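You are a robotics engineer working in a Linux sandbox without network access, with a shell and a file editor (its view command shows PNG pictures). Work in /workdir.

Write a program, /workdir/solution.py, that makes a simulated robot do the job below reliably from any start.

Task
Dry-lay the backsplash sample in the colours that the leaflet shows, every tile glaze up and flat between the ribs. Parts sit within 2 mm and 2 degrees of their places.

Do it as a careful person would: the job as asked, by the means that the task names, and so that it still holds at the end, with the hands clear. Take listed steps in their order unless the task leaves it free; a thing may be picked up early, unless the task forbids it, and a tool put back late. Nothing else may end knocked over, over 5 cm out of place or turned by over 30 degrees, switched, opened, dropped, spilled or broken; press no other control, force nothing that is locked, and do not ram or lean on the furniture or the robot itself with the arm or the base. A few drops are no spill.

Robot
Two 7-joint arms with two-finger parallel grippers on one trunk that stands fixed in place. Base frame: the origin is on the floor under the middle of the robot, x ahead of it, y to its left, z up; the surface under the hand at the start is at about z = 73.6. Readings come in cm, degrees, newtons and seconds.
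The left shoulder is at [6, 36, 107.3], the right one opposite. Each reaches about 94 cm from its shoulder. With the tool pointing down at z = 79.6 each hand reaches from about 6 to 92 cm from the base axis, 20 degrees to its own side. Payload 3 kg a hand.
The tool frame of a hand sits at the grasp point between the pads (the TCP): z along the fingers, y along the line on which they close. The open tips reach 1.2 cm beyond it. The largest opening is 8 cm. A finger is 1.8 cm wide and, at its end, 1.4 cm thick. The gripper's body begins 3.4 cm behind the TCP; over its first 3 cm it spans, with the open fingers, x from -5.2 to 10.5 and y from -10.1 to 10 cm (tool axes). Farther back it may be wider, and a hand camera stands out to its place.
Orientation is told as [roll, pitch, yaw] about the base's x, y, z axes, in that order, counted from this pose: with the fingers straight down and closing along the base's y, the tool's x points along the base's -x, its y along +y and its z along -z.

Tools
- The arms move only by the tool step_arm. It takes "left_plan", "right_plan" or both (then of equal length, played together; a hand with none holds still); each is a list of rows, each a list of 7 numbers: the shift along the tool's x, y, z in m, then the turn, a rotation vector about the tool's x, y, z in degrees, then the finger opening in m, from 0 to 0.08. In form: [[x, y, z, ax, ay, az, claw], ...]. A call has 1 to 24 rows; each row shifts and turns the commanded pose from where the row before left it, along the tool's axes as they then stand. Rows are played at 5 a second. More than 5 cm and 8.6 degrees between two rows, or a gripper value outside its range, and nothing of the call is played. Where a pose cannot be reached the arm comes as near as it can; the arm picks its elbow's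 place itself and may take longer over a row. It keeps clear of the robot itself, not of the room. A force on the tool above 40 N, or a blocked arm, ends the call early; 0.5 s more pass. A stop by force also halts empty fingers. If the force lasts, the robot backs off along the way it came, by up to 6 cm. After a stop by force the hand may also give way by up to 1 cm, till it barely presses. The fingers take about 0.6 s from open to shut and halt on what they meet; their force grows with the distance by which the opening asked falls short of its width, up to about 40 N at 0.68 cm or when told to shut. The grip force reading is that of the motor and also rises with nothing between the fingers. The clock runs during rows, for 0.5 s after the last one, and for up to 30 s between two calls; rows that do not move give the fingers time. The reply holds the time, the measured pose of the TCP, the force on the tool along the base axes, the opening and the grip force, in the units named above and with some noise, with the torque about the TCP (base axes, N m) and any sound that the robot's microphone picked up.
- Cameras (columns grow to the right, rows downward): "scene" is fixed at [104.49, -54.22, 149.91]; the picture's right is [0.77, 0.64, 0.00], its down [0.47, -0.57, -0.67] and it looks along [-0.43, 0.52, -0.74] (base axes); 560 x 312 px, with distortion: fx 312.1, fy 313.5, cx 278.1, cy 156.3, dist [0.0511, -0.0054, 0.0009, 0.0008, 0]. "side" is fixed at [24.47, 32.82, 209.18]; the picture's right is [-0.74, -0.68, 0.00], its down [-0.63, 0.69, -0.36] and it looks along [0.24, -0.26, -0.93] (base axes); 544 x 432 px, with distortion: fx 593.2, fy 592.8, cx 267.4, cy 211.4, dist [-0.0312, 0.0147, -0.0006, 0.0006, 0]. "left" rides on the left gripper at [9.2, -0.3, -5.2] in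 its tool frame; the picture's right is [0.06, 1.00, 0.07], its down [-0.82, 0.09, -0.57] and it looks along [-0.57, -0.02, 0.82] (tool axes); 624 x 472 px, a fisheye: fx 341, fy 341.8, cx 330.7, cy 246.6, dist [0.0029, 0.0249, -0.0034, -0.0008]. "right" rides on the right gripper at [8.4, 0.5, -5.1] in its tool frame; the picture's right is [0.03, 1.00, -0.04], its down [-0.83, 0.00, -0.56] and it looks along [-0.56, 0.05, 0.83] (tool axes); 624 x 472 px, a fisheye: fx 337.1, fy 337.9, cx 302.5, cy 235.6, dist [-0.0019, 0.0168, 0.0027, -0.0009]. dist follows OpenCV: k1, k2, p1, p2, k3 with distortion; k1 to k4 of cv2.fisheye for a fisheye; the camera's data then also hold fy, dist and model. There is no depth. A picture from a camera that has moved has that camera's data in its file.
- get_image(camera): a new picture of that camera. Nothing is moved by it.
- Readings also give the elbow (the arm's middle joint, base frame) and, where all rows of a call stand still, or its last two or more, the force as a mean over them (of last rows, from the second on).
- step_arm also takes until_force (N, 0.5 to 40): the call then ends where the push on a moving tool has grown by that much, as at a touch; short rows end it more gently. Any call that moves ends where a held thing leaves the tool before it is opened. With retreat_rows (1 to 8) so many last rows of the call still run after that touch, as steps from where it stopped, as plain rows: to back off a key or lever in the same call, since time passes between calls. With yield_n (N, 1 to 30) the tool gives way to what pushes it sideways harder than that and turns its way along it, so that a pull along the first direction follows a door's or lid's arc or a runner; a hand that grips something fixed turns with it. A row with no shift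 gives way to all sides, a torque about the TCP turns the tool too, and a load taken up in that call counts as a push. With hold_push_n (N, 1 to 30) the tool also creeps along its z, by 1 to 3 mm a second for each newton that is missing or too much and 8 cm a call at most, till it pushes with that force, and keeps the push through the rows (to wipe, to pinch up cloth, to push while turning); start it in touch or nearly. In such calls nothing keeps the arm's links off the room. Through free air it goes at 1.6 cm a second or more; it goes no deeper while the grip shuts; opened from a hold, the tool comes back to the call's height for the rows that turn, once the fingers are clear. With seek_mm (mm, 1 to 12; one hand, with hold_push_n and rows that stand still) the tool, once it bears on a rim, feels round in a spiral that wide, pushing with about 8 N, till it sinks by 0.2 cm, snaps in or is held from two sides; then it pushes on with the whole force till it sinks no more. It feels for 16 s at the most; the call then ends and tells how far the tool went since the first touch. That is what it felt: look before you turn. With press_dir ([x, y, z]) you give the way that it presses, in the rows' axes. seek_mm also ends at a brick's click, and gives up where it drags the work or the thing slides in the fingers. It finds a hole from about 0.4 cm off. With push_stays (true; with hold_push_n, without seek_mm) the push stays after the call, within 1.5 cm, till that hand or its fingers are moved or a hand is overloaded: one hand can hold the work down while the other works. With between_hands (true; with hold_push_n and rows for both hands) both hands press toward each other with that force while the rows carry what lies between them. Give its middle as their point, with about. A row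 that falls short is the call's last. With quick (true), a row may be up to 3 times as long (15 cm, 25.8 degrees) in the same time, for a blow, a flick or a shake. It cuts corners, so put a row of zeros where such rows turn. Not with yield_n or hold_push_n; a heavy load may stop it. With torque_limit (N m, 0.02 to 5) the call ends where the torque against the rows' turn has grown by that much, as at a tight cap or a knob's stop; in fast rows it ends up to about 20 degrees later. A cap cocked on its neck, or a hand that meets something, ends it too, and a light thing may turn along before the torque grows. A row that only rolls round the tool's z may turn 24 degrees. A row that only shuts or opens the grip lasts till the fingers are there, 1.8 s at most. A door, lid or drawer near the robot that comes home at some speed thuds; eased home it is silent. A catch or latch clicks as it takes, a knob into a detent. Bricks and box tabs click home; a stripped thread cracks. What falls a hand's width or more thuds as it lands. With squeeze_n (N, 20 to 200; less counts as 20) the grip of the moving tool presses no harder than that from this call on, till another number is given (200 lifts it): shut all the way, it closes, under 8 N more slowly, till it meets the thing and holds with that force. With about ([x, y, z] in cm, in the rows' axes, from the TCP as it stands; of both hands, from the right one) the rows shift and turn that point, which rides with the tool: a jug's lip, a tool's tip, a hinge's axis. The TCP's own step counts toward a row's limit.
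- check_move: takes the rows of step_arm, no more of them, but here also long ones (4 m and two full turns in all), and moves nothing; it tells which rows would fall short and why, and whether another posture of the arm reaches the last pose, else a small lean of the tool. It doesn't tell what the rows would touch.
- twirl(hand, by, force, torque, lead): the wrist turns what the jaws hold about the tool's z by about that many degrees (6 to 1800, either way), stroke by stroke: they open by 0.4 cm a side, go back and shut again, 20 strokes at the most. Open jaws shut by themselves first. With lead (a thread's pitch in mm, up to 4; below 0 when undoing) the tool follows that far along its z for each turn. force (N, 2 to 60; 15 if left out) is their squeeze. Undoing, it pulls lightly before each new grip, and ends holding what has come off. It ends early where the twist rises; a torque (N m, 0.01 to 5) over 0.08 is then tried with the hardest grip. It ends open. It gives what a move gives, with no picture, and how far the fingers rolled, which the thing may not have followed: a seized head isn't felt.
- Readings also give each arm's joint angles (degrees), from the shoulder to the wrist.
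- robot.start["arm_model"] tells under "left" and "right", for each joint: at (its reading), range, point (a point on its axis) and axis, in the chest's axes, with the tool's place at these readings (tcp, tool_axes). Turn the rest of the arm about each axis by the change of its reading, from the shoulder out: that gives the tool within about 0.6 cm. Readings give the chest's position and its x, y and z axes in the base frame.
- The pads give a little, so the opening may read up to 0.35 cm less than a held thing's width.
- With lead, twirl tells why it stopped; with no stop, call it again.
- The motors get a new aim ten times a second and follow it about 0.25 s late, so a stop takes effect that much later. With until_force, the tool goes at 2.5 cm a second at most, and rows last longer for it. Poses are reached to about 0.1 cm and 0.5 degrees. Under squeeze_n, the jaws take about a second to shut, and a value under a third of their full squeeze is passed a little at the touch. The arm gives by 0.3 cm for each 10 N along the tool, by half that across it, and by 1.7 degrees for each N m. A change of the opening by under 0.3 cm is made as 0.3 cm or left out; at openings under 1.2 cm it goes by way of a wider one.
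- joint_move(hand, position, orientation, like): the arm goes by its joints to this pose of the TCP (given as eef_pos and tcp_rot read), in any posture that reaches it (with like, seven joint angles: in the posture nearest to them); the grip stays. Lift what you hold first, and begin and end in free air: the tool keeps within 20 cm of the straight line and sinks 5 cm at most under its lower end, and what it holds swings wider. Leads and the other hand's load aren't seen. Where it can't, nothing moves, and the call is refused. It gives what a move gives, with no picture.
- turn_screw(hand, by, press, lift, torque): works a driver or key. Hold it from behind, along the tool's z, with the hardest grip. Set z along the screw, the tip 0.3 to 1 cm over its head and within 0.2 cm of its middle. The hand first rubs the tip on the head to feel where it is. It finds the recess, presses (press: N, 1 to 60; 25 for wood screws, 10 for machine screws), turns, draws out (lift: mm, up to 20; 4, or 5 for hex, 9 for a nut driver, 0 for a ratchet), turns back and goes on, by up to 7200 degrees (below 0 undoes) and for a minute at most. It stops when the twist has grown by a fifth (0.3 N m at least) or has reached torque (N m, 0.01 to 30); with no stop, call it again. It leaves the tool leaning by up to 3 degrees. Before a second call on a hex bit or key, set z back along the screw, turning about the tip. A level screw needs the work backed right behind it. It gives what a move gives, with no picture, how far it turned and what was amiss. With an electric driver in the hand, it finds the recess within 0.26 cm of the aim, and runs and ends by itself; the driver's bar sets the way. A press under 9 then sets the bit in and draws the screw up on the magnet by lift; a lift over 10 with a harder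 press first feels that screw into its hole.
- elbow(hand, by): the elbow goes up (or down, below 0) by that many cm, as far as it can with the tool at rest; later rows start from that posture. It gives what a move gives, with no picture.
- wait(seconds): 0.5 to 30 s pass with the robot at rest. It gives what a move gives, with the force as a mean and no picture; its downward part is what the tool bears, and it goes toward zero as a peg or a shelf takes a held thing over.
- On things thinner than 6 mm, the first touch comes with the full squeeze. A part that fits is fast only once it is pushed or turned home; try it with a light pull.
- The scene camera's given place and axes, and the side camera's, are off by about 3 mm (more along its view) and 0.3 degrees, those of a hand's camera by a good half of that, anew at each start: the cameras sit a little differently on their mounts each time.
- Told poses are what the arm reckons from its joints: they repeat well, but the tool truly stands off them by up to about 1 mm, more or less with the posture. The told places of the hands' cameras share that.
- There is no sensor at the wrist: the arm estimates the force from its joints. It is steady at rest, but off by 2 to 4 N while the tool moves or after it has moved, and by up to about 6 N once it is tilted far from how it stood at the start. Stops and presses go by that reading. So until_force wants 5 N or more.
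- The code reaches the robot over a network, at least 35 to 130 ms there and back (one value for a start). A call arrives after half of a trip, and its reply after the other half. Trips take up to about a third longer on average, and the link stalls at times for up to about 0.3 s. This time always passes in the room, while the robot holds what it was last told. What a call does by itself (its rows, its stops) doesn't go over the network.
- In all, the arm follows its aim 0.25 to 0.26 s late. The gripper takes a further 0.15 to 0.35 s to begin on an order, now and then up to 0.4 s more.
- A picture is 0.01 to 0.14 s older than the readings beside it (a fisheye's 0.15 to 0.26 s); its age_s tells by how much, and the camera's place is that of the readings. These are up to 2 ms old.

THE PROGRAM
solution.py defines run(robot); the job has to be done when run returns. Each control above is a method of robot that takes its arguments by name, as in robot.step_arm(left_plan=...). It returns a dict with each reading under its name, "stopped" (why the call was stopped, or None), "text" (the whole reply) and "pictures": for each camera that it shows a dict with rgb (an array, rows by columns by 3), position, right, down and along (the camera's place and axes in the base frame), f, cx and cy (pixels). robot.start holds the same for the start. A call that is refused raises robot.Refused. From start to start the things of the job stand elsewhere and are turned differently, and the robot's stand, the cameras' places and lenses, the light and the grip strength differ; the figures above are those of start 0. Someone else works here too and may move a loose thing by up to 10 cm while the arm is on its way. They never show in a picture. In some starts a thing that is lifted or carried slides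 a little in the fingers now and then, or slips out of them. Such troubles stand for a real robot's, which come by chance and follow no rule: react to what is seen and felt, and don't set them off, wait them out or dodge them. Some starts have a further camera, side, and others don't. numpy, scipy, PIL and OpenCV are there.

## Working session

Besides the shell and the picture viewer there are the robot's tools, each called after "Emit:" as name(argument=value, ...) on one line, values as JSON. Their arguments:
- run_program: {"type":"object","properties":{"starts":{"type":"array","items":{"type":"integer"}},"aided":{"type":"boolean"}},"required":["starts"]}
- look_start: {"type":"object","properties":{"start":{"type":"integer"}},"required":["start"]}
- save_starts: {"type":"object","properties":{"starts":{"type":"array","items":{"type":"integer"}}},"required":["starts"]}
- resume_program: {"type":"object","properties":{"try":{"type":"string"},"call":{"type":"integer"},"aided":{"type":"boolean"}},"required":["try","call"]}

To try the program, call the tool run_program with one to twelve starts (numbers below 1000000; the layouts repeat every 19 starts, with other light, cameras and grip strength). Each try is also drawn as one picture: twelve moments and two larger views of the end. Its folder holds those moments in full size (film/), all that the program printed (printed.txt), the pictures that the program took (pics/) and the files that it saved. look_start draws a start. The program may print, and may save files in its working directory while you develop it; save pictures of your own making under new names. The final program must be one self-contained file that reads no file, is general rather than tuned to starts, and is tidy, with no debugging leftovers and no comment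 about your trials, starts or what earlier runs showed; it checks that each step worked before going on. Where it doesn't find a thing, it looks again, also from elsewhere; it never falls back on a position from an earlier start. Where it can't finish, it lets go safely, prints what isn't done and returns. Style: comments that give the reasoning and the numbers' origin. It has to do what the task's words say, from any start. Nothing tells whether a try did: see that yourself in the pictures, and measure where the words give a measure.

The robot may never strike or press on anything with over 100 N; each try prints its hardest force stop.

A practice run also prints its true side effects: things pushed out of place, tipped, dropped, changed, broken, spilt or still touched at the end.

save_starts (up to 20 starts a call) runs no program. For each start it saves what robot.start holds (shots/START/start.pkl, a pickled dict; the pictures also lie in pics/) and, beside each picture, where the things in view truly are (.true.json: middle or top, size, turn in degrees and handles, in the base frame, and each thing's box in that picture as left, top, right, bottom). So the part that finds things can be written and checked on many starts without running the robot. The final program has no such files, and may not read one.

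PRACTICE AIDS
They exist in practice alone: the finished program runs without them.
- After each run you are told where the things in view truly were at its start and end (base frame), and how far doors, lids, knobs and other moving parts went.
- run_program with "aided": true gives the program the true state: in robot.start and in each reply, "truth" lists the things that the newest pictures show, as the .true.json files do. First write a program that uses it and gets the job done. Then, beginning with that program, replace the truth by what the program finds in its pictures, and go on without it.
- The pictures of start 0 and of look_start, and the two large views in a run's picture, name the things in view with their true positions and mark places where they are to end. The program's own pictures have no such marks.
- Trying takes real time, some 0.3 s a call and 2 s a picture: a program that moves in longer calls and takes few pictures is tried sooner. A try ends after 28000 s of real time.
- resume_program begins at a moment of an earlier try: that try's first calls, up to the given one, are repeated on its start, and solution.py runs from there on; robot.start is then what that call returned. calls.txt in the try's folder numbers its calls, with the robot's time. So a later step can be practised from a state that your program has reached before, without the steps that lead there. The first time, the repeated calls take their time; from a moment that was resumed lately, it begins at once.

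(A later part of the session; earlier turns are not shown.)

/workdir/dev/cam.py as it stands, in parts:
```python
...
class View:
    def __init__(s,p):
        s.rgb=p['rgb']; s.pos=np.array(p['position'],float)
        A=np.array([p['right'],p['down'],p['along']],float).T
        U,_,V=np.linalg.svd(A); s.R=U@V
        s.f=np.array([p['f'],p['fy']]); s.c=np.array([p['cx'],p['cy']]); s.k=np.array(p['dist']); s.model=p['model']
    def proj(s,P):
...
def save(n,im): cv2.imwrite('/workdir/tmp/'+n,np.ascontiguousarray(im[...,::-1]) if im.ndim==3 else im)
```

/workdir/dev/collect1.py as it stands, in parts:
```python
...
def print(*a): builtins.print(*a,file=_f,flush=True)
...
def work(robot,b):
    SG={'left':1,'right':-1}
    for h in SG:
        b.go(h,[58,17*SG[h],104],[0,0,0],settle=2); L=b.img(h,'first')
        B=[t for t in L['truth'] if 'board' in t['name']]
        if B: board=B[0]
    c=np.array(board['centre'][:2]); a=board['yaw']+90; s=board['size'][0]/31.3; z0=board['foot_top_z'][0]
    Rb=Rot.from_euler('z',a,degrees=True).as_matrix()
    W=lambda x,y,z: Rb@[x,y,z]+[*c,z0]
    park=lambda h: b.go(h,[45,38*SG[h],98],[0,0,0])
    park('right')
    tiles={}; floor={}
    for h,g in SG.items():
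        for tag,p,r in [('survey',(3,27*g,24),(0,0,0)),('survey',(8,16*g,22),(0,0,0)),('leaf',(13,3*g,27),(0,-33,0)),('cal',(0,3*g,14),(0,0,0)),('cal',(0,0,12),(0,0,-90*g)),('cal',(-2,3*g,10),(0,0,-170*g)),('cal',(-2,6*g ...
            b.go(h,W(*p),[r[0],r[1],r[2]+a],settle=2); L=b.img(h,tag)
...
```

View /workdir/tmp/a.png

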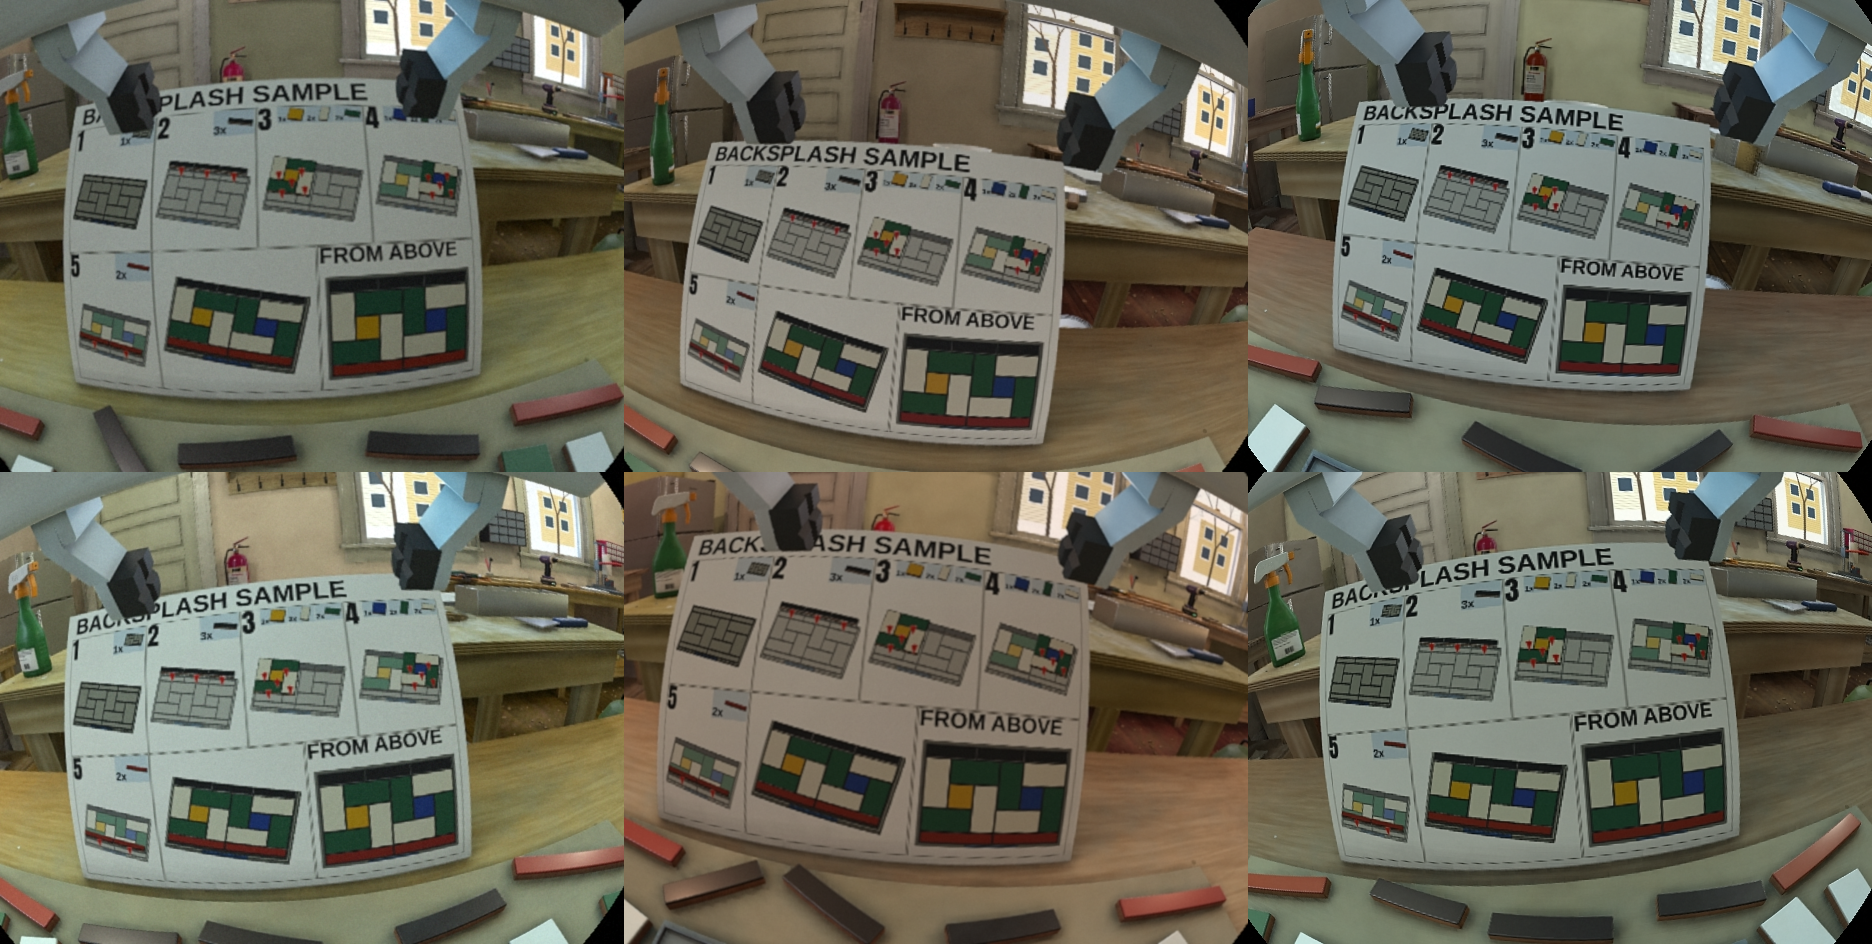

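```bash
cd /workdir; python3 - <<'E'
import sys; sys.path.insert(0,'dev')
from cam import *
ims=[]
for st,tags in ((17,['pre0','hover1','hover6','hover12']),(10,['pre6','low9','after12','hover14']),(15,['pre8','hover8','after11','in12']),(3,['first','survey','pre11','hover14'])):
    L=pickle.load(open(f'runs/006_start{st}/log.pkl','rb'))
    for g in tags: ims.append(cv2.resize([list(r['pictures'].values())[0]['rgb'][::-1,::-1] for t,r in L if t==g and r['pictures']][0],None,fx=.78,fy=.78,interpolation=cv2.INTER_AREA))
    print(st,sorted(set((tuple(q['centre']),q['yaw']) for t,r in L if r['pictures'] for q in r['truth'] if q['name']=='leaflet')))
save('a.png',np.vstack([np.hstack(ims[j:j+4]) for j in range(0,16,4)]))
E
grep -A6 "pre11 " runs/006_start3/detail.txt | cut -c1-250
```

```text
17 [((95.7, 3.9, 87.5), -93.0), ((96.6, 3.7, 87.5), -94.0)]
10 [((95.4, 7.1, 86.6), -88.0)]
15 [((101.0, 0.3, 88.3), -86.0)]
3 [((92.4, 20.0, 85.5), -87.0)]
img right pre11 0.7
 right [68.2  -4.2  76.94] [0, 0, 3.0] -> 252.3 [68.33, -4.25, 77.39] [0.1, 0.1, 2.8] F [-0.6, 0.8, -0.9] gap 4.85 0.0 stopped in row 3 (right hand): the force on the tool passed its limit at 47 N (the readings are from after the stop); the commanded
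 right [68.2  -4.2  76.24] [0, 0, 3.0] -> 253.1 [68.3, -4.16, 77.47] [-0.1, 0.0, 2.8] F [-1.1, 0.2, -0.4] gap 4.87 0.0 stopped in row 1 (right hand): the force on the tool changed by as much as was asked; the commanded pose now lies on the row's line
shut right rel [0, 0, 0] (0, 0, 0) {} -> 254.5 [68.38, -4.18, 77.48] [-0.1, 0.0, 2.8] F [-0.8, -0.1, -0.6] [0.05, 0.05, 0.0] gap 0.0 14.9 None []
 right [68.2  -4.2  79.38] [0, 0, 3.0] -> 255.7 [68.18, -4.17, 79.42] [-0.1, 0.0, 2.8] F [-0.5, -0.1, -0.7] gap 0.0 15.7 None [] 0.7
img right held11 0.7
 right [58.34  1.84 79.38] [0, 0, 4.0] -> 257.4 [58.29, 1.77, 79.41] [0.2, -0.1, 4.1] F [-0.4, 0.6, -0.6] gap 0.0 14.5 None [] 1.0
```

View /workdir/tmp/a.png

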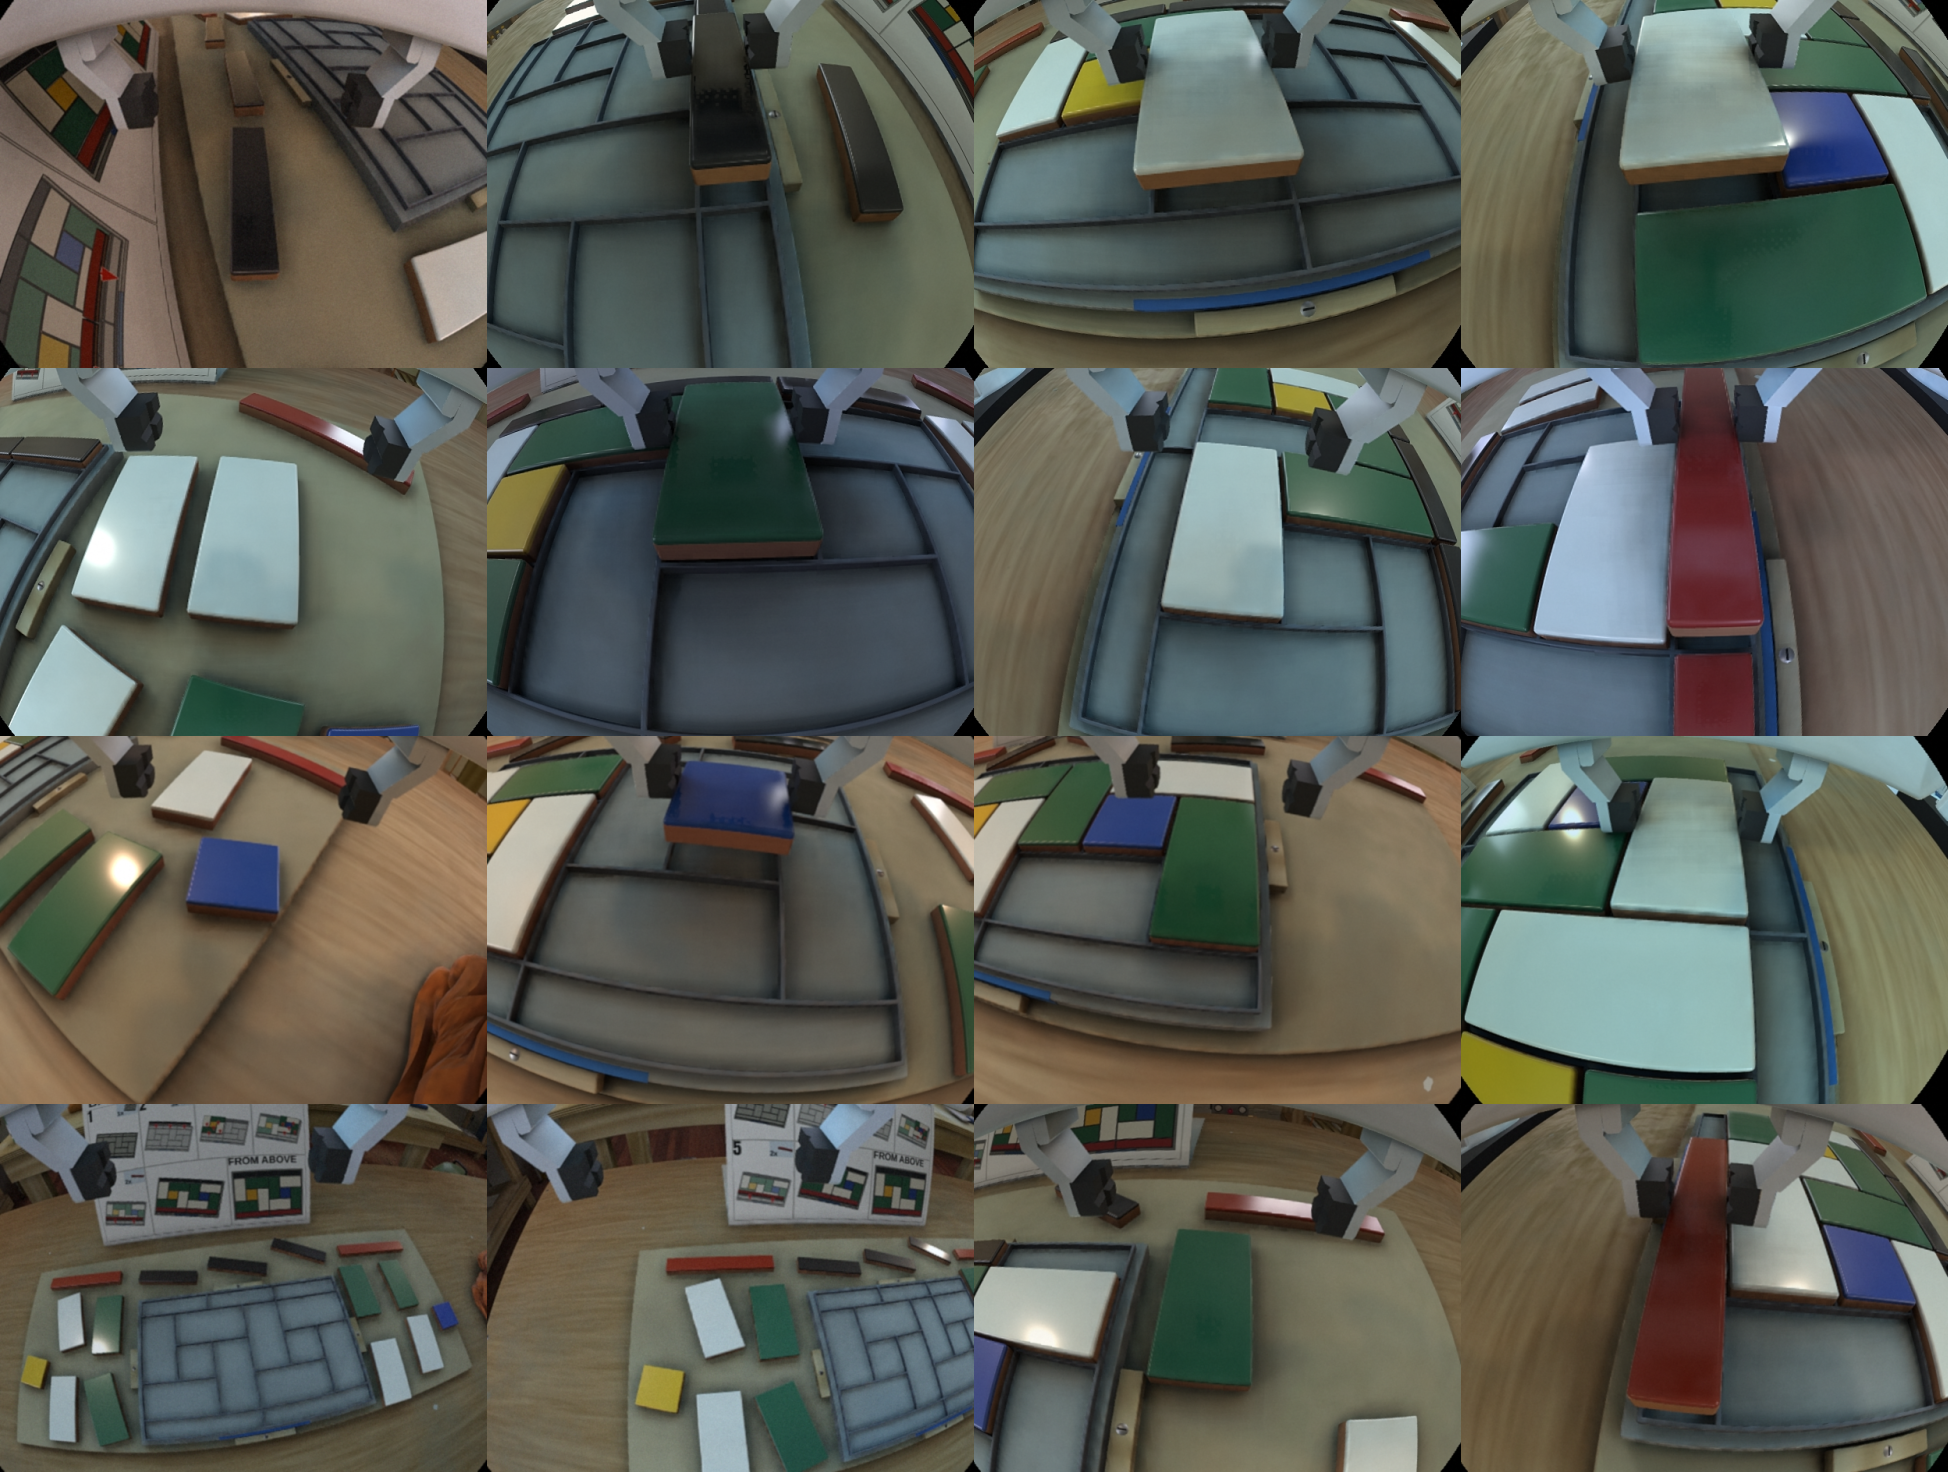

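```bash
cd /workdir; cat > dev/prof.py <<'E'
import sys; sys.path.insert(0,'dev')
from cam import *
from scipy.ndimage import map_coordinates, gaussian_filter1d
from scipy.optimize import minimize
RIBS=[((2,-3),(2,3)),((1.5,-3),(1.5,3)),((-1.5,-3),(-1.5,3)),((-2,-3),(-2,3)),((-2,3),(2,3)),((-2,-3),(2,-3)),((1.5,1),(2,1)),((-.5,-1),(2,-1)),((-2,0),(1.5,0)),
((-.5,2),(1.5,2)),((-1.5,1),(.5,1)),((.5,0),(.5,2)),((-.5,1),(-.5,3)),((-.5,0),(-.5,-2)),((.5,-1),(.5,-3)),((.5,-2),(-1.5,-2))]
P=[];T=[]
for a,b in RIBS[1:3]+RIBS[6:]:
    a=np.array(a)*5.;b=np.array(b)*5.;L=np.linalg.norm(b-a);t=(b-a)/L
    for u in np.arange(1.25,L,2.5): P.append([*(a+t*u),0]);T.append([*t,0])
P=np.array(P);T=np.array(T)
rows=[]
for st in (17,10,15,1):
  L=pickle.load(open(f'runs/006_start{st}/log.pkl','rb'))
  B=[q for t,r in L if r['pictures'] for q in r['truth'] if 'ribbed' in q['name']][0]
  s=B['size'][0]/31.3
  for V in [View(list(r['pictures'].values())[0]) for t,r in L if t=='cal' and r['pictures']]:
    if V.pos[2]>B['centre'][2]+12: continue
    G=np.log(V.rgb.mean(2)+5); Gs=cv2.GaussianBlur(G,(0,0),1.0)
    def geo(x):
        R=Rot.from_rotvec([x[4],x[5],B['yaw']+90+x[3]],degrees=True).as_matrix()
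        W=P*s@R.T+[B['centre'][0]+x[0],B['centre'][1]+x[1],B['foot_top_z'][0]+1.2*s+x[2]]; t=T@R.T
        n=np.cross(t,[0,0,1]); n*=np.sign(((V.pos-W)*n).sum(1))[:,None]
        return W,t,n
    def samp(G,Q,t):
        uv=V.proj(Q[...,None,:]+t[...,None,:]*np.linspace(-.7,.7,7)[:,None]); return map_coordinates(G,[uv[...,1],uv[...,0]],order=1,mode='nearest').mean(-1)
    W,t,n=geo(np.zeros(6)); uv=V.proj(W); ok=(uv[:,0]>40)&(uv[:,0]<580)&(uv[:,1]>25)&(uv[:,1]<330)
    tan=((V.pos-W)*n).sum(1)/(V.pos-W)[:,2]
    def cost(x,fine):
        W,t,n=geo(x); d=np.linalg.norm(W-V.pos,axis=1)[:,None]/340*1.2*np.hypot(1,tan)[:,None]
        if not fine: return samp(cv2.GaussianBlur(G,(0,0),3),W+[0,0,.25],t)[ok].mean()
        return (samp(Gs,W+n*(.06-d),t)-samp(Gs,W+n*(.06+d),t)+samp(Gs,W+[0,0,.5*s]+n*(.06+d),t)-samp(Gs,W+[0,0,.5*s]+n*(.06-d),t))[ok&(tan>.25)].mean()
    x=minimize(lambda x:cost(np.r_[x,0,0],0),np.zeros(4),method='Nelder-Mead',options=dict(initial_simplex=np.r_[np.zeros((1,4)),np.eye(4)*.2],xatol=.005)).x
    x=np.r_[x,0,0]; x=minimize(cost,x,args=(1,),method='Nelder-Mead',options=dict(initial_simplex=x+np.r_[np.zeros((1,6)),np.eye(6)*.07],xatol=.002)).x
    print(st,x.round(2))
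    W,t,n=geo(x); o=np.linspace(-1,1.5,251)
    pr=samp(G,(W+[0,0,.5*s])[:,None]+n[:,None]*o[:,None],t[:,None])
    for i in np.where(ok&(np.linalg.norm(W-V.pos,axis=1)<17))[0]: rows.append((tan[i],pr[i]-(pr[i,:20].mean()+pr[i,-20:].mean())/2))
im=np.full((900,1300,3),255,np.uint8)
for k,(a,b) in enumerate([(0,.08),(.08,.2),(.2,.35),(.35,.55),(.55,.8),(.8,1.2)]):
    R=[r for r in rows if a<=r[0]<b]; x0=(k%2)*650; y0=(k//2)*300+50
    X=lambda o:x0+(o+1)*250
    for tn,p in R[::max(1,len(R)//14)]: cv2.polylines(im,[np.int32(np.c_[X(o),y0-p*180])],False,tuple(int(v) for v in np.random.randint(0,200,3)),1,cv2.LINE_AA)
    for e in(-.06,.06,.06+.5*a,.06+.5*b): cv2.line(im,(int(X(e)),y0-30),(int(X(e)),y0+230),(255,0,0),1)
    cv2.putText(im,f'{a}-{b}',(x0,y0+200),0,.6,(0,0,0))
save('a.png',im)
E
python3 dev/prof.py
```

```text
17 [-0.29  0.27 -0.03  0.07 -0.14 -0.17]
17 [-0.26 -0.21 -0.05 -0.01 -0.06 -0.41]
17 [ 0.17  0.05  0.2   0.21  0.04 -0.26]
17 [-0.01 -0.16  0.19  0.37  0.16  0.02]
10 [-0.21 -0.04  0.08 -0.17 -0.21 -0.11]
10 [-0.02 -0.22  0.07 -0.28 -0.14  0.02]
10 [ 0.12 -0.27 -0.14 -0.25  0.06  0.04]
10 [-0.34 -0.26 -0.12 -0.1   0.11 -0.07]
15 [-0.04 -0.23 -0.17  0.53 -0.35 -0.21]
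15 [ 0.23 -0.05 -0.19  0.39 -0.09 -0.38]
15 [ 0.23  0.36 -0.28  0.21  0.29 -0.15]
15 [ 0.29 -0.16 -0.24  0.31  0.22 -0.55]
1 [-0.27  0.17  0.27  0.1  -0.34  0.07]
1 [-0.11 -0.25  0.24 -0.1  -0.23  0.03]
1 [ 0.1   0.24 -0.33 -0.21  0.27 -0.11]
1 [ 0.23 -0.07 -0.36 -0.06  0.19 -0.21]
```

View /workdir/tmp/a.png

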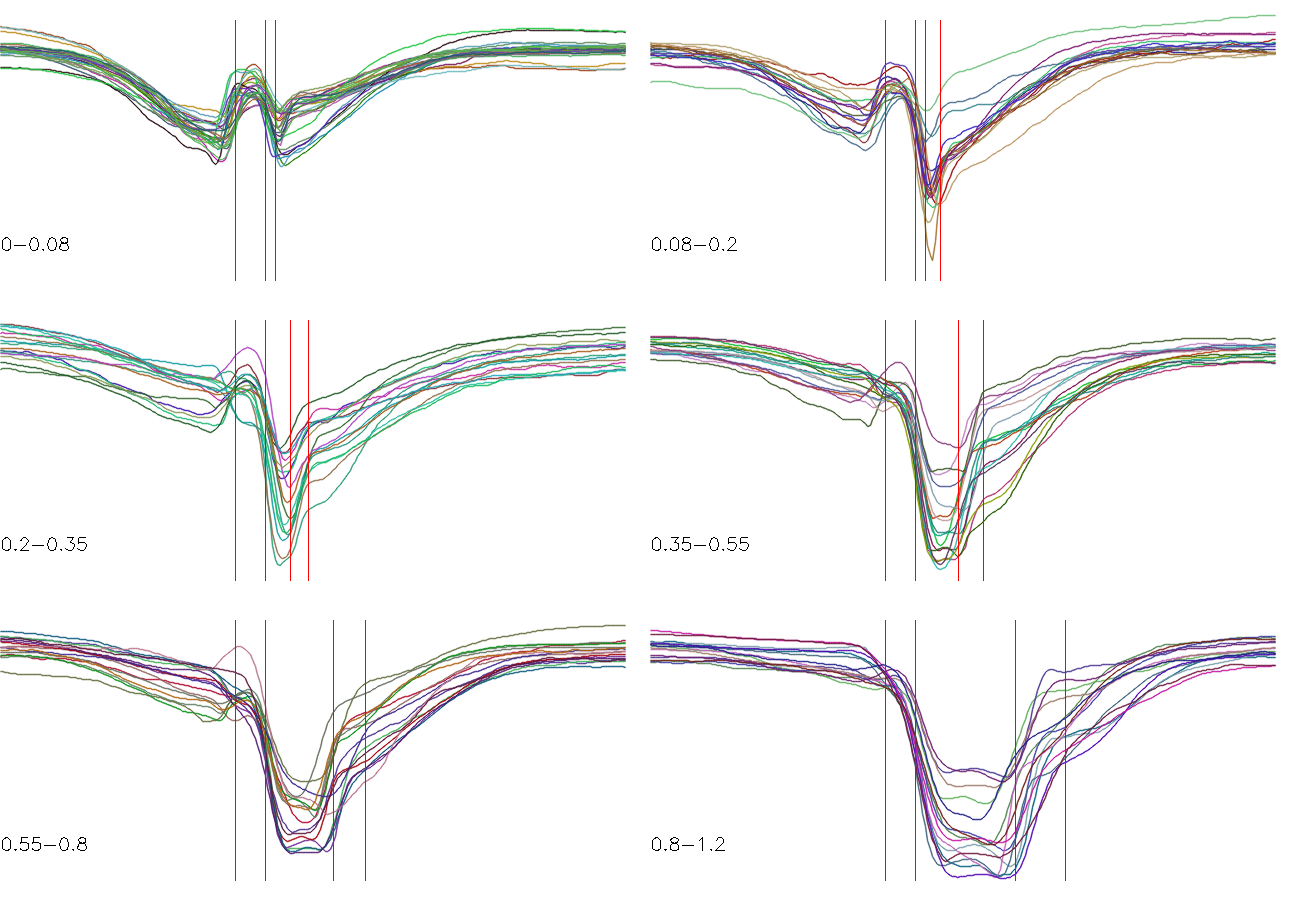

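```bash
cd /workdir; mkdir -p src; cat > src/a_geometry.py <<'E'
"""Dry-lay the backsplash sample.

Lengths are in cm, angles in degrees and forces in N throughout.
"""
import itertools
from dataclasses import dataclass, replace

import cv2
import numpy as np
from scipy.ndimage import gaussian_filter1d
from scipy.optimize import linprog
from scipy.spatial.transform import Rotation

# ------------------------------------------------------------------ the kit
# The kit's proportions, measured by camera and fingertip and given here for a
# pitch of 5 cm.  Its real size differs by some percent, so all of them are
# multiplied by the scale that is measured at the start.
PITCH = 5.0
JOINT = 0.3                    # a tile is this much smaller than its cells
THICK = 1.15                   # a tile's thickness
GLAZE = 0.2                    # the glaze reaches this far down a tile's side
ROUND = 0.15                   # radius of the glaze's edge
RIB_WIDTH, RIB_HEIGHT = 0.14, 0.5
SLAB = (21.3, 31.3, 1.2)       # the backer board without its ribs
BASE = (32.3, 76.9, 1.15)      # the plank that carries board and loose tiles
BASE_AHEAD = 4.35              # from the board's middle to the plank's
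CLEATS = [((x * 11.25, 0), (1.0, 7.5, 0.75)) for x in (1, -1)] + \
         [((0, y * 16.25), (5.6, 1.0, 0.75)) for y in (1, -1)]

# Length and width in pitches of the tiles of each colour.
CELLS = {'black': (2, 0.5), 'red': (3, 0.5), 'green': (2, 1), 'white': (2, 1),
         'yellow': (1, 1), 'blue': (1, 1)}

# The pockets as (x, y, length, width, turn), in pitches from the board's
# middle, x away from the robot and y to its left, grouped as the leaflet's
# steps group them: far border, left pinwheel, right pinwheel, near border.
STEPS = [
    [(1.75, 2, 2, 0.5, 90), (1.75, 0, 2, 0.5, 90), (1.75, -2, 2, 0.5, 90)],
    [(1, 1, 2, 1, 90), (0.5, 2.5, 2, 1, 0), (-0.5, 0.5, 2, 1, 0), (-1, 2, 2, 1, 90),
     (0, 1.5, 1, 1, 0)],
    [(0.5, -0.5, 2, 1, 0), (1, -2, 2, 1, 90), (-0.5, -2.5, 2, 1, 0), (-1, -1, 2, 1, 90),
     (0, -1.5, 1, 1, 0)],
    [(-1.75, 1.5, 3, 0.5, 90), (-1.75, -1.5, 3, 0.5, 90)],
]
POCKETS = [pocket for step in STEPS for pocket in step]

UP = np.array([0.0, 0.0, 1.0])


# ----------------------------------------------------------------- geometry
def turn(x=0.0, y=0.0, z=0.0):
    """Rotation matrix of a rotation vector."""
    return cv2.Rodrigues(np.radians([x, y, z]).astype(float))[0]


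def turn_vector(matrix):
    return Rotation.from_matrix(matrix).as_rotvec(degrees=True)


def unit(v):
    return v / (np.linalg.norm(v, axis=-1, keepdims=True) + 1e-12)


def ramp(value, zero, one):
    """A soft threshold: 0 at `zero`, rising to 1 at `one`."""
    return np.clip((value - zero) / (one - zero), 0, 1)


class Pose:
    """A frame: its origin p and its axes, the columns of R."""

    def __init__(self, p=(0, 0, 0), R=np.eye(3)):
        self.p, self.R = np.array(p, float), R

    def __matmul__(self, other):
        return Pose(self.place(other.p), self.R @ other.R)

    def inverse(self):
        return Pose(-self.p @ self.R, self.R.T)

    def place(self, points):
        return np.asarray(points) @ self.R.T + self.p

    def local(self, points):
        return (np.asarray(points) - self.p) @ self.R

    def nudged(self, x):
        """Shifted by x[:3] and turned by x[3:6] along its own axes."""
        return self @ Pose(x[:3], turn(*x[3:6]))

    def shifted(self, by):
        return Pose(self.p + by, self.R)

    def at_height(self, z):
        return Pose([*self.p[:2], z], self.R)

    @property
    def tilt(self):
        return np.degrees(np.arccos(min(1.0, abs(self.R[2, 2]))))

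    @property
    def yaw(self):
        return np.degrees(np.arctan2(-self.R[0, 1], self.R[1, 1]))


@dataclass(eq=False)
class Box:
    pose: Pose
    half: np.ndarray

    def corners(self):
        return self.pose.place(np.array(list(itertools.product((1, -1), repeat=3))) * self.half)

    def entry(self, start, end, grow=0.0):
        """The share of each way from start to end at which it enters the box, else inf."""
        a, b = self.pose.local(start), self.pose.local(end)
        half, way = self.half + grow, b - a + 1e-9
        one, other = (-half - a) / way, (half - a) / way
        first, last = np.minimum(one, other).max(-1), np.maximum(one, other).min(-1)
        return np.where((first < last) & (last > 0) & (first < 1), first, np.inf)


def span_box(frame, low, high):
    """The box between two corners that are given in a frame."""
    low, high = np.array(low, float), np.array(high, float)
    return Box(frame @ Pose((low + high) / 2), abs(high - low) / 2)


def heights(boxes, points, grow=0.0):
    """Height of the highest of the boxes, widened by `grow`, over or under each point."""
    top = np.array(points, float)
    top[..., 2] = 200.0
    share = np.min([box.entry(top, top - 200 * UP, np.array([grow, grow, 0])) for box in boxes], 0)
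    return 200.0 * (1 - np.minimum(share, 1))


def outline(half, spacing, corner):
    """Points along a rectangle's sides, `corner` clear of its ends, with outward normals."""
    points, normals = [], []
    for axis, sign in itertools.product((0, 1), (1, -1)):
        length = half[1 - axis] - corner
        for along in np.linspace(-length, length, max(3, int(2 * length / spacing) + 1)):
            normals.append(sign * np.eye(3)[axis])
            points.append(normals[-1] * half[axis] + along * np.eye(3)[1 - axis])
    return np.array(points), np.array(normals)


E
cat > src/b_things.py <<'E'
# ------------------------------------------------------ the tiles and board
# Colours are compared as "tints": (log brightness, log red/green, log
# green/blue).  A camera's exposure and colour cast only add a constant to
# these, so the difference of two tints in one picture is free of both.
# These are the tints of the glazes and of the bare clay less the plank's.
TINT = {'black': (-1.0, 0.0, -0.15), 'red': (-0.55, 0.9, -0.1), 'green': (-0.55, -0.6, 0.15),
        'white': (0.5, -0.08, -0.17), 'yellow': (0.1, 0.15, 0.9), 'blue': (-0.5, -0.25, -0.9),
        'clay': (-0.6, 0.4, 0.15)}


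def tint(rgb):
    r, g, b = np.moveaxis(np.asarray(rgb) + 8.0, -1, 0)    # + 8 calms the grain in the dark
    return np.stack([np.log((r + g + b) / 3), np.log(r / g), np.log(g / b)], -1)


@dataclass(eq=False)
class Tile(Box):
    """Its x runs along its length, its z out of the glaze."""
    colour: str

    def moved(self, pose):
        return replace(self, pose=pose)

    def edges(self, eye):
        """Edges that show from `eye` (own axes): points, directions and changes of tint.

        Each change is the one met on crossing the edge out of the tile.
        """
        points, normals = outline(self.half, 0.8, 0.55)
        along = np.cross(UP, normals)
        glaze, clay = np.array(TINT[self.colour]), np.array(TINT['clay'])
        sight = unit(eye - points - self.half[2] * UP)
        facing = (sight * normals).sum(1)
        front, back = facing > 0.05, facing < -0.02
        # A side that faces away ends where the line of sight grazes the rounding.
        grazed = points + self.half[2] * UP + ROUND * (unit(np.cross(along, sight)) - normals - UP)
        # What lies beyond a glaze of middling brightness may be lighter or darker.
        beyond = -glaze * (1 if self.colour in ('black', 'white') else [0, 1, 1])
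        parts = [(grazed, back, beyond),
                 (points + (self.half[2] - GLAZE) * UP, front, clay - glaze),
                 (points - self.half[2] * UP, facing > 0.15, -clay * [0, 1, 1])]
        return (np.vstack([p[use] for p, use, _ in parts]),
                np.vstack([along[use] for _, use, _ in parts]),
                np.vstack([np.tile(change, (use.sum(), 1)) for _, use, change in parts]))


@dataclass(eq=False)
class Board:
    """Its origin is the middle of the pockets' floor; `laid` maps pockets to colours."""
    pose: Pose
    scale: float
    laid: dict

    def moved(self, pose):
        return replace(self, pose=pose)

    def tile(self, colour, pose):
        size = [*(np.array(CELLS[colour]) * PITCH - JOINT), THICK]
        return Tile(pose, np.array(size) * self.scale / 2, colour)

    def seat(self, pocket):
        """The pose of a tile that lies in the middle of this pocket."""
        x, y, _, _, yaw = pocket
        return self.pose @ Pose(np.array([x * PITCH, y * PITCH, THICK / 2]) * self.scale, turn(z=yaw))

    def laid_tiles(self):
        return [self.tile(colour, self.seat(pocket)) for pocket, colour in self.laid.items()]

    def block(self, middle, size, foot):
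        half = np.array(size) * self.scale / 2
        return Box(self.pose @ Pose(np.array([*middle, foot]) * self.scale + half[2] * UP), half)

    @property
    def plank(self):
        return self.block((BASE_AHEAD, 0), BASE, -SLAB[2] - BASE[2])

    def solids(self, each_rib=False):
        """Table, plank, cleats, board and laid tiles; the ribs singly or as one block."""
        boxes = [self.block((0, 0), (300, 300, 1), -SLAB[2] - BASE[2] - 1), self.plank,
                 self.block((0, 0), SLAB, -SLAB[2])]
        boxes += [self.block(middle, size, -SLAB[2]) for middle, size in CLEATS]
        spans = rib_lines() if each_rib else [np.array([[-2, -3], [2, 3]]) * PITCH]
        boxes += [self.block((a + b) / 2, (*(abs(b - a) + RIB_WIDTH), RIB_HEIGHT), 0) for a, b in spans]
        return boxes + self.laid_tiles()

    def edges(self, eye):
        """As Tile.edges: the ribs' upper edges, where a light top meets a dark wall."""
        walls = [outline(np.array([2, 3]) * PITCH + RIB_WIDTH / 2, 1.0, 0.7)]
        for x, y, length, width, yaw in POCKETS:
            if (x, y, length, width, yaw) not in self.laid:
                frame = Pose([x * PITCH, y * PITCH, 0], turn(z=yaw))
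                points, normals = outline((np.array([length, width]) * PITCH - RIB_WIDTH) / 2, 1.0, 0.6)
                walls.append((frame.place(points), -normals @ frame.R.T))
        points, normals = (np.vstack(part) for part in zip(*walls))
        points = (points + RIB_HEIGHT * UP) * self.scale
        use = (unit(eye - points) * normals).sum(1) > 0.03
        return points[use], np.cross(UP, normals[use]), np.tile([-1.0, 0, 0], (use.sum(), 1))


def pocket_corners(pocket, share=1.0):
    """Corners of a pocket's cells, or of their inner share, on a board of scale 1."""
    x, y, length, width, yaw = pocket
    half = np.array((width, length) if yaw else (length, width)) * share / 2
    return (np.array([x, y]) + half * [[1, 1], [1, -1], [-1, -1], [-1, 1]]) * PITCH


def rib_lines():
    return [pair for corners in map(pocket_corners, POCKETS)
            for pair in zip(corners, np.roll(corners, 1, 0))]


# ---------------------------------------------------------------- the hand
# From the robot's data sheet, in tool axes.
TIP = 1.22                     # the fingertips' reach beyond the TCP
FINGER_WIDTH, FINGER_THICK = 1.8, 1.4
BODY_BEHIND, BODY_SPAN = 3.4, 10.1
DOWN = np.diag([-1.0, 1.0, -1.0])      # the tool's axes at roll = pitch = yaw = 0


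def hand_boxes(tool, gap):
    """The parts of a hand that its own camera sees: body, finger roots and pads."""
    boxes = [span_box(tool, (-2.2, -BODY_SPAN, -12), (2.2, BODY_SPAN, -BODY_BEHIND))]
    for side in (1, -1):
        inner = side * gap / 2
        boxes.append(span_box(tool, (-1.1, inner + side * 0.8, -BODY_BEHIND), (1.1, inner + side * 2.6, -0.7)))
        boxes.append(span_box(tool, (-FINGER_WIDTH / 2, inner, -0.7),
                              (FINGER_WIDTH / 2, inner + side * FINGER_THICK, TIP)))
    return boxes


E
cat > src/c_vision.py <<'E'
# ------------------------------------------------- fitting models to edges
class View:
    """A picture of a hand's fisheye camera."""

    def __init__(self, picture, mount, hand):
        self.rgb = np.asarray(picture['rgb'], np.float32)
        axes = np.array([picture['right'], picture['down'], picture['along']], float).T
        self.told = Pose(picture['position'], Rotation.from_matrix(axes).as_matrix())
        self.mount = mount     # the told pose's error; shared with the arm, which refines it
        self.hand = hand       # boxes of the hand, which hide what is behind them
        self.focal = np.array([picture['f'], picture['fy']], float)
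        self.centre = np.array([picture['cx'], picture['cy']], float)
        self.lens = [*np.array(picture['dist'], float)[::-1], 1.0]

    @property
    def camera(self):
        return self.told.nudged(self.mount)

    def project(self, points, camera=None):
        q = (camera or self.camera).local(points)
        off = np.hypot(q[..., 0], q[..., 1]) + 1e-9
        angle = np.minimum(np.arctan2(off, q[..., 2]), 1.5)
        radius = angle * np.polyval(self.lens, angle ** 2)
        return q[..., :2] * (radius / off)[..., None] * self.focal + self.centre

    def sample(self, pixels):
        pixels = pixels.astype(np.float32)
        return cv2.remap(self.rgb, pixels[..., 0], pixels[..., 1], cv2.INTER_LINEAR,
                         borderMode=cv2.BORDER_REPLICATE)

    def sees(self, points, others=()):
        """Whether points lie in the picture, short of its black corners, and are not hidden."""
        pixels, eye = self.project(points), self.camera.p
        size = np.array(self.rgb.shape[1::-1])
        seen = ((pixels > 6) & (pixels < size - 7)).all(-1)
        seen &= np.linalg.norm((pixels - self.centre) / self.focal, axis=-1) < 0.98
        for box in self.hand:
            seen &= np.isinf(box.entry(eye, points, 0.2))
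        for box in others:
            seen &= np.isinf(box.entry(eye, points, 0.08))
        return seen


class Marks:
    """The steps in one picture that may be a model's edges.

    Each edge point gets a profile across the edge, averaged over 0.6 cm along
    it, and keeps that profile's four best steps within `reach`.
    """

    def __init__(self, view, model, others, reach):
        pose, eye = model.pose, view.camera.p
        points, along, change = model.edges(pose.local(eye))
        ends = pose.place(points[:, None] + along[:, None] * np.linspace(-0.3, 0.3, 7)[:, None])
        seen = view.sees(ends[:, ::3], others).all(1)
        self.view, self.points, self.along = view, points[seen], along[seen]
        line = view.project(ends[seen])
        self.pixels = line[:, 3]
        self.normals = unit(line[:, 6] - line[:, 0]) @ [[0, 1], [-1, 0]]
        self.zoom = view.focal[0] / np.linalg.norm(ends[seen, 3] - eye, axis=1)    # pixels per cm
        self.offsets = self.strength = np.zeros((0, 4))
        if seen.any():
            self.find_steps(line, change[seen], reach * self.zoom + 2)

    def find_steps(self, line, change, reach):
        last = np.ceil(reach.max()) + 4
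        across = np.arange(-last, last + 0.1, 0.5)
        pixels = line[:, :, None] + self.normals[:, None, None] * across[:, None]
        rgb = self.view.sample(pixels.reshape(len(line), -1, 2)).reshape(len(line), 7, -1, 3).mean(1)
        slope = gaussian_filter1d(rgb, 1.6, axis=1, order=1)
        # A change of hue counts more than one of brightness, which glints and shadows also make.
        slope += 1.5 * (slope - slope.mean(2, keepdims=True))
        step = np.linalg.norm(slope, axis=2)
        before, after = np.roll(step, 1, 1), np.roll(step, -1, 1)
        peak = (step > before) & (step >= after) & (abs(across) < reach[:, None])
        place = across + 0.25 * (after - before) / np.maximum(2 * step - before - after, 1e-6)
        contrast = step / (gaussian_filter1d(rgb.mean(2), 5, axis=1) + 20)
        weights = np.array([1, 2, 2])
        met = unit(gaussian_filter1d(tint(rgb), 2.5, axis=1, order=1) * weights)
        alike = ramp((met * unit(change * weights)[:, None]).sum(2), -0.1, 0.4)
        strength = peak * alike * np.tanh(np.maximum(contrast - 0.012, 0) / 0.06)    # grain makes 0.01
        best = np.argsort(-strength, 1)[:, :4]
        self.offsets = np.take_along_axis(np.where(peak, place, 1e3), best, 1)
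        self.strength = np.take_along_axis(strength, best, 1)

    def shift(self, pose, scale=1.0, camera=None):
        """How many pixels each edge point moves across its edge for another pose."""
        pixels = self.view.project(pose.place(self.points * scale), camera)
        return ((pixels - self.pixels) * self.normals).sum(1)


def align(marks, shifts, x, spread, reach):
    """Find the parameters x with which shifts(x) puts the edge points on marked steps.

    Each point is shared softly among its steps, within a window that narrows
    from `reach` to a third of it, so that the points agree on one pose and
    stray steps drop out.  `spread` is how far x is expected to lie from zero.
    Returns x, its covariance and for each point how well it sits on a step.
    """
    offsets, strength, zoom = (np.concatenate([getattr(m, name) for m in marks])
                               for name in ('offsets', 'strength', 'zoom'))
    now = shifts(x)
    slopes = np.array([(shifts(x + 1e-3 * e) - now) / 1e-3 for e in np.eye(len(x))]).T
    prior, move = np.diag(1 / np.square(spread)), np.zeros(len(x))
    for window in np.geomspace(reach / 2, reach / 6, 8):
        miss = offsets - (now + slopes @ move)[:, None]
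        width = np.maximum(window * zoom, 0.8)[:, None]
        share = strength ** 2 * np.exp(-0.5 * (miss / width) ** 2)
        share /= share.sum(1, keepdims=True) + 0.15
        # Points of one edge err together, so none counts for better than a pixel.
        share /= np.maximum(width / 2, 1) ** 2
        firmness = slopes.T @ (slopes * share.sum(1)[:, None]) + prior
        move += np.linalg.solve(firmness, slopes.T @ (share * miss).sum(1) - prior @ (x + move))
    miss = offsets - (now + slopes @ move)[:, None]
    near = ramp(abs(miss) / np.maximum(0.05 * zoom, 1.0)[:, None], 2, 1)
    return x + move, np.linalg.inv(firmness), (ramp(strength, 0, 0.35) * near).max(1)


@dataclass
class Fit:
    model: object
    support: float             # share of the edge points in view that sit on a step
    count: int                 # number of edge points in view
    covariance: np.ndarray


def fit(model, views, others, spread, reach):
    """Move a tile or the board, which lies within about `reach`, onto its edges."""
    start, x = model.pose, np.zeros(6)
    for window in np.geomspace(reach, 0.1, 3 if reach > 0.3 else 2):
        marks = [Marks(view, model, others, window) for view in views]
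        x, covariance, sits = align(
            marks, lambda y: np.concatenate([m.shift(start.nudged(y)) for m in marks]), x, spread, window)
        model = model.moved(start.nudged(x))
    return Fit(model, sits.sum() / max(len(sits), 8), len(sits), covariance)


def calibrate(board, views):
    """Fit the board's pose and scale and the error of the camera's mount to one arm's views.

    The mount's error (about 0.3 cm and 0.3 degrees) turns with the hand while
    the board stays, so views from several sides tell them apart.  Only their
    heights can't be told apart: the board's is kept as it was felt.
    """
    mount, start, x = views[0].mount, board, np.zeros(13)
    spread = [1, 1, 0.005, 0.05, 0.05, 2, 0.03] + [0.3] * 6
    for window in (0.9, 0.5, 0.25, 0.12, 0.1):
        marks = [Marks(view, board, (), window) for view in views]
        stretch = start.scale / board.scale
        x, _, sits = align(marks, lambda y: np.concatenate(
            [m.shift(start.pose.nudged(y), stretch * (1 + y[6]), m.view.told.nudged(y[7:])) for m in marks]),
            x, spread, window)
        board = Board(start.pose.nudged(x), start.scale * (1 + x[6]), start.laid)
        mount[:] = x[7:]
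    return board, sits.sum() / max(len(sits), 100)


E
cat > dev/data.py <<'E'
import sys,pickle,glob,types,os
import numpy as np, cv2
np.set_printoptions(precision=2,suppress=True,linewidth=200)
src=''.join(open(f).read() for f in sorted(glob.glob('/workdir/src/[a-z]_*.py')))
open('/workdir/tmp/sol.py','w').write(src); sys.path.insert(0,'/workdir/tmp')
import sol as S
from sol import *
def save(n,im): cv2.imwrite('/workdir/tmp/'+n,np.ascontiguousarray(im[...,::-1]) if im.ndim==3 else im)
def load(d):
    L=pickle.load(open(f'/workdir/runs/{d}/log.pkl','rb')); out=[]; M={'left':np.zeros(6),'right':np.zeros(6)}
    for t,r in L:
        if 'time_s' in r: last=r
        if t=='start': continue
        for h,p in r['pictures'].items():
            if h not in M: continue
            tool=Pose(last[h+'_eef_pos'],Rotation.from_euler('xyz',last[h+'_tcp_rot'],degrees=True).as_matrix()@DOWN)
            v=View(p,M[h],hand_boxes(tool,last[h+'_finger_gap'])); v.tag=t; v.h=h; v.tool=tool; v.gap=last[h+'_finger_gap']; v.truth=r['truth']; out.append(v)
    touch=[r for t,r in L if t=='touch']
    return out,M,{h:r[h+'_eef_pos'][2]-TIP for h,r in zip(M,touch)}
def draw(v,models,others=(),z=2):
    im=cv2.resize(v.rgb.astype(np.uint8),None,fx=z,fy=z,interpolation=cv2.INTER_CUBIC)
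    for m in models:
        k=Marks(v,m,others,0.1)
        for p,n,o,s in zip(k.pixels,k.normals,k.offsets,k.strength):
            good=((abs(o)<1.5)&(s>.15)).any(); t=np.array([-n[1],n[0]])*2.5
            cv2.line(im,tuple(np.int32(((p-t+.5)*z-.5)*16)),tuple(np.int32(((p+t+.5)*z-.5)*16)),(0,255,255) if good else (255,0,255),1,cv2.LINE_AA,4)
    return im[::-1,::-1]
def grid(ims,n):
    ims=list(ims)
    while len(ims)%n: ims.append(np.zeros_like(ims[0]))
    return np.vstack([np.hstack(ims[j:j+n]) for j in range(0,len(ims),n)])
def calibrated(d,verbose=False):
    V,M,floor=load(d)
    B=[q for v in V for q in v.truth if 'ribbed' in q['name']][0]
    out={}
    for h in M:
        b0=Board(Pose([B['centre'][0]+.2,B['centre'][1]-.2,floor[h]],turn(z=B['yaw']+91)),B['size'][0]/31.3*1.01,{})
        vs=[v for v in V if v.h==h and v.tag in('cal',)]
        b,sup=calibrate(b0,vs); out[h]=b
        if verbose:
            print(d,h,'sup %.2f'%sup,b.pose.p-[*B['centre'][:2],B['foot_top_z'][1]-.5],'yaw %.2f'%(b.pose.yaw-B['yaw']-90),'tilt %.2f'%b.pose.tilt,'size %.2f'%(b.scale*31.3),B['size'][0],M[h])
            if verbose>1:
              for v in vs:
                f=fit(b,[v],(),[.2,.2,.2,.3,.3,.3],.2); e=b.pose.inverse()@f.model.pose
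                print('    ',e.p*10,turn_vector(e.R),'%.2f'%f.support,f.count)
    return V,out
E
python3 - <<'E'
import sys,time; sys.path.insert(0,'/workdir/dev')
from data import *
for st in (1,3,10,14,15,17):
    t=time.time(); calibrated(f'006_start{st}',2 if st in(1,3) else 1)
print(time.time()-t)
E
```

```text
006_start1 left sup 0.96 [-0.01  0.02  0.  ] yaw -0.30 tilt 0.16 size 31.16 31.2 [ 0.34  0.    0.27  0.05 -0.12  0.3 ]
     [-0.24 -0.19  0.14] [0.02 0.02 0.01] 0.94 235
     [-0.13  0.04 -0.04] [-0.08  0.04  0.02] 0.94 184
     [ 0.06 -0.18 -0.06] [-0.09  0.22  0.08] 0.98 183
     [-0.14  0.38  0.23] [-0.12 -0.06 -0.03] 0.96 125
     [ 0.23  0.09 -0.12] [ 0.12 -0.12  0.01] 1.00 159
006_start1 right sup 0.96 [0.01 0.02 0.05] yaw -0.17 tilt 0.03 size 31.13 31.2 [ 0.09  0.08 -0.44  0.19 -0.01 -0.01]
     [-0.01  0.11  0.02] [-0.01  0.04  0.02] 0.94 237
     [ 0.07 -0.16 -0.06] [-0.02  0.01 -0.09] 0.98 183
     [-0.06  0.11  0.07] [-0.02  0.06 -0.04] 0.95 182
     [-0.02 -0.29  0.17] [ 0.02 -0.1  -0.02] 0.97 137
     [ 0.02  0.06 -0.09] [ 0.07 -0.05  0.08] 0.96 154
006_start3 left sup 0.96 [-0.02  0.1   0.04] yaw 0.17 tilt 0.07 size 30.05 30.1 [ 0.28  0.03  0.23  0.03  0.13 -0.12]
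     [-0.04  0.04  0.1 ] [-0.03  0.11  0.03] 0.93 237
     [ 0.13 -0.08 -0.11] [0.02 0.07 0.01] 0.93 186
     [-0.05  0.05 -0.08] [0.05 0.07 0.02] 0.98 173
     [-0.04  0.14  0.17] [-0.02  0.03 -0.1 ] 1.00 125
     [-0.01 -0.06 -0.04] [ 0.01  0.03 -0.01] 1.00 162
006_start3 right sup 0.97 [-0.04 -0.04  0.06] yaw -0.28 tilt 0.05 size 30.06 30.1 [ 0.18  0.37  0.   -0.07 -0.01  0.33]
     [-0.04  0.06  0.05] [ 0. -0.  0.] 0.95 217
     [ 0.03 -0.03  0.04] [ 0.01 -0.07 -0.05] 0.98 167
     [-0.13  0.03 -0.27] [ 0.01  0.13 -0.  ] 0.97 175
     [-0.04 -0.03 -0.03] [-0.02 -0.05  0.  ] 0.98 173
     [-0.05 -0.01  0.11] [-0.02  0.03  0.02] 0.98 142
006_start10 left sup 0.99 [-0.02 -0.03  0.05] yaw -0.31 tilt 0.03 size 31.48 31.5 [ 0.22 -0.01  0.04  0.09 -0.08  0.11]
006_start10 right sup 0.98 [-0.1  -0.01 -0.05] yaw -0.32 tilt 0.09 size 31.49 31.5 [ 0.21  0.27  0.05 -0.02  0.04  0.06]
006_start14 left sup 0.97 [ 0.02  0.04 -0.06] yaw -0.48 tilt 0.05 size 31.91 32.0 [ 0.35 -0.1   0.29 -0.02  0.01  0.2 ]
006_start14 right sup 0.96 [0.   0.01 0.07] yaw -0.27 tilt 0.05 size 31.87 32.0 [-0.05  0.07 -0.17 -0.2   0.07 -0.05]
006_start15 left sup 0.97 [0.03 0.03 0.02] yaw 0.45 tilt 0.05 size 30.41 30.5 [ 0.07  0.04 -0.3   0.31 -0.01  0.02]
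006_start15 right sup 0.98 [ 0.01  0.06 -0.04] yaw 0.39 tilt 0.08 size 30.46 30.5 [ 0.21 -0.02 -0.38  0.27  0.04 -0.17]
006_start17 left sup 0.97 [0.   0.06 0.03] yaw 0.09 tilt 0.10 size 31.27 31.3 [0.28 0.26 0.09 0.2  0.06 0.  ]
006_start17 right sup 0.99 [-0.01  0.03  0.01] yaw 0.16 tilt 0.09 size 31.22 31.3 [ 0.19 -0.14  0.19 -0.07 -0.01  0.08]
1.635481834411621
```

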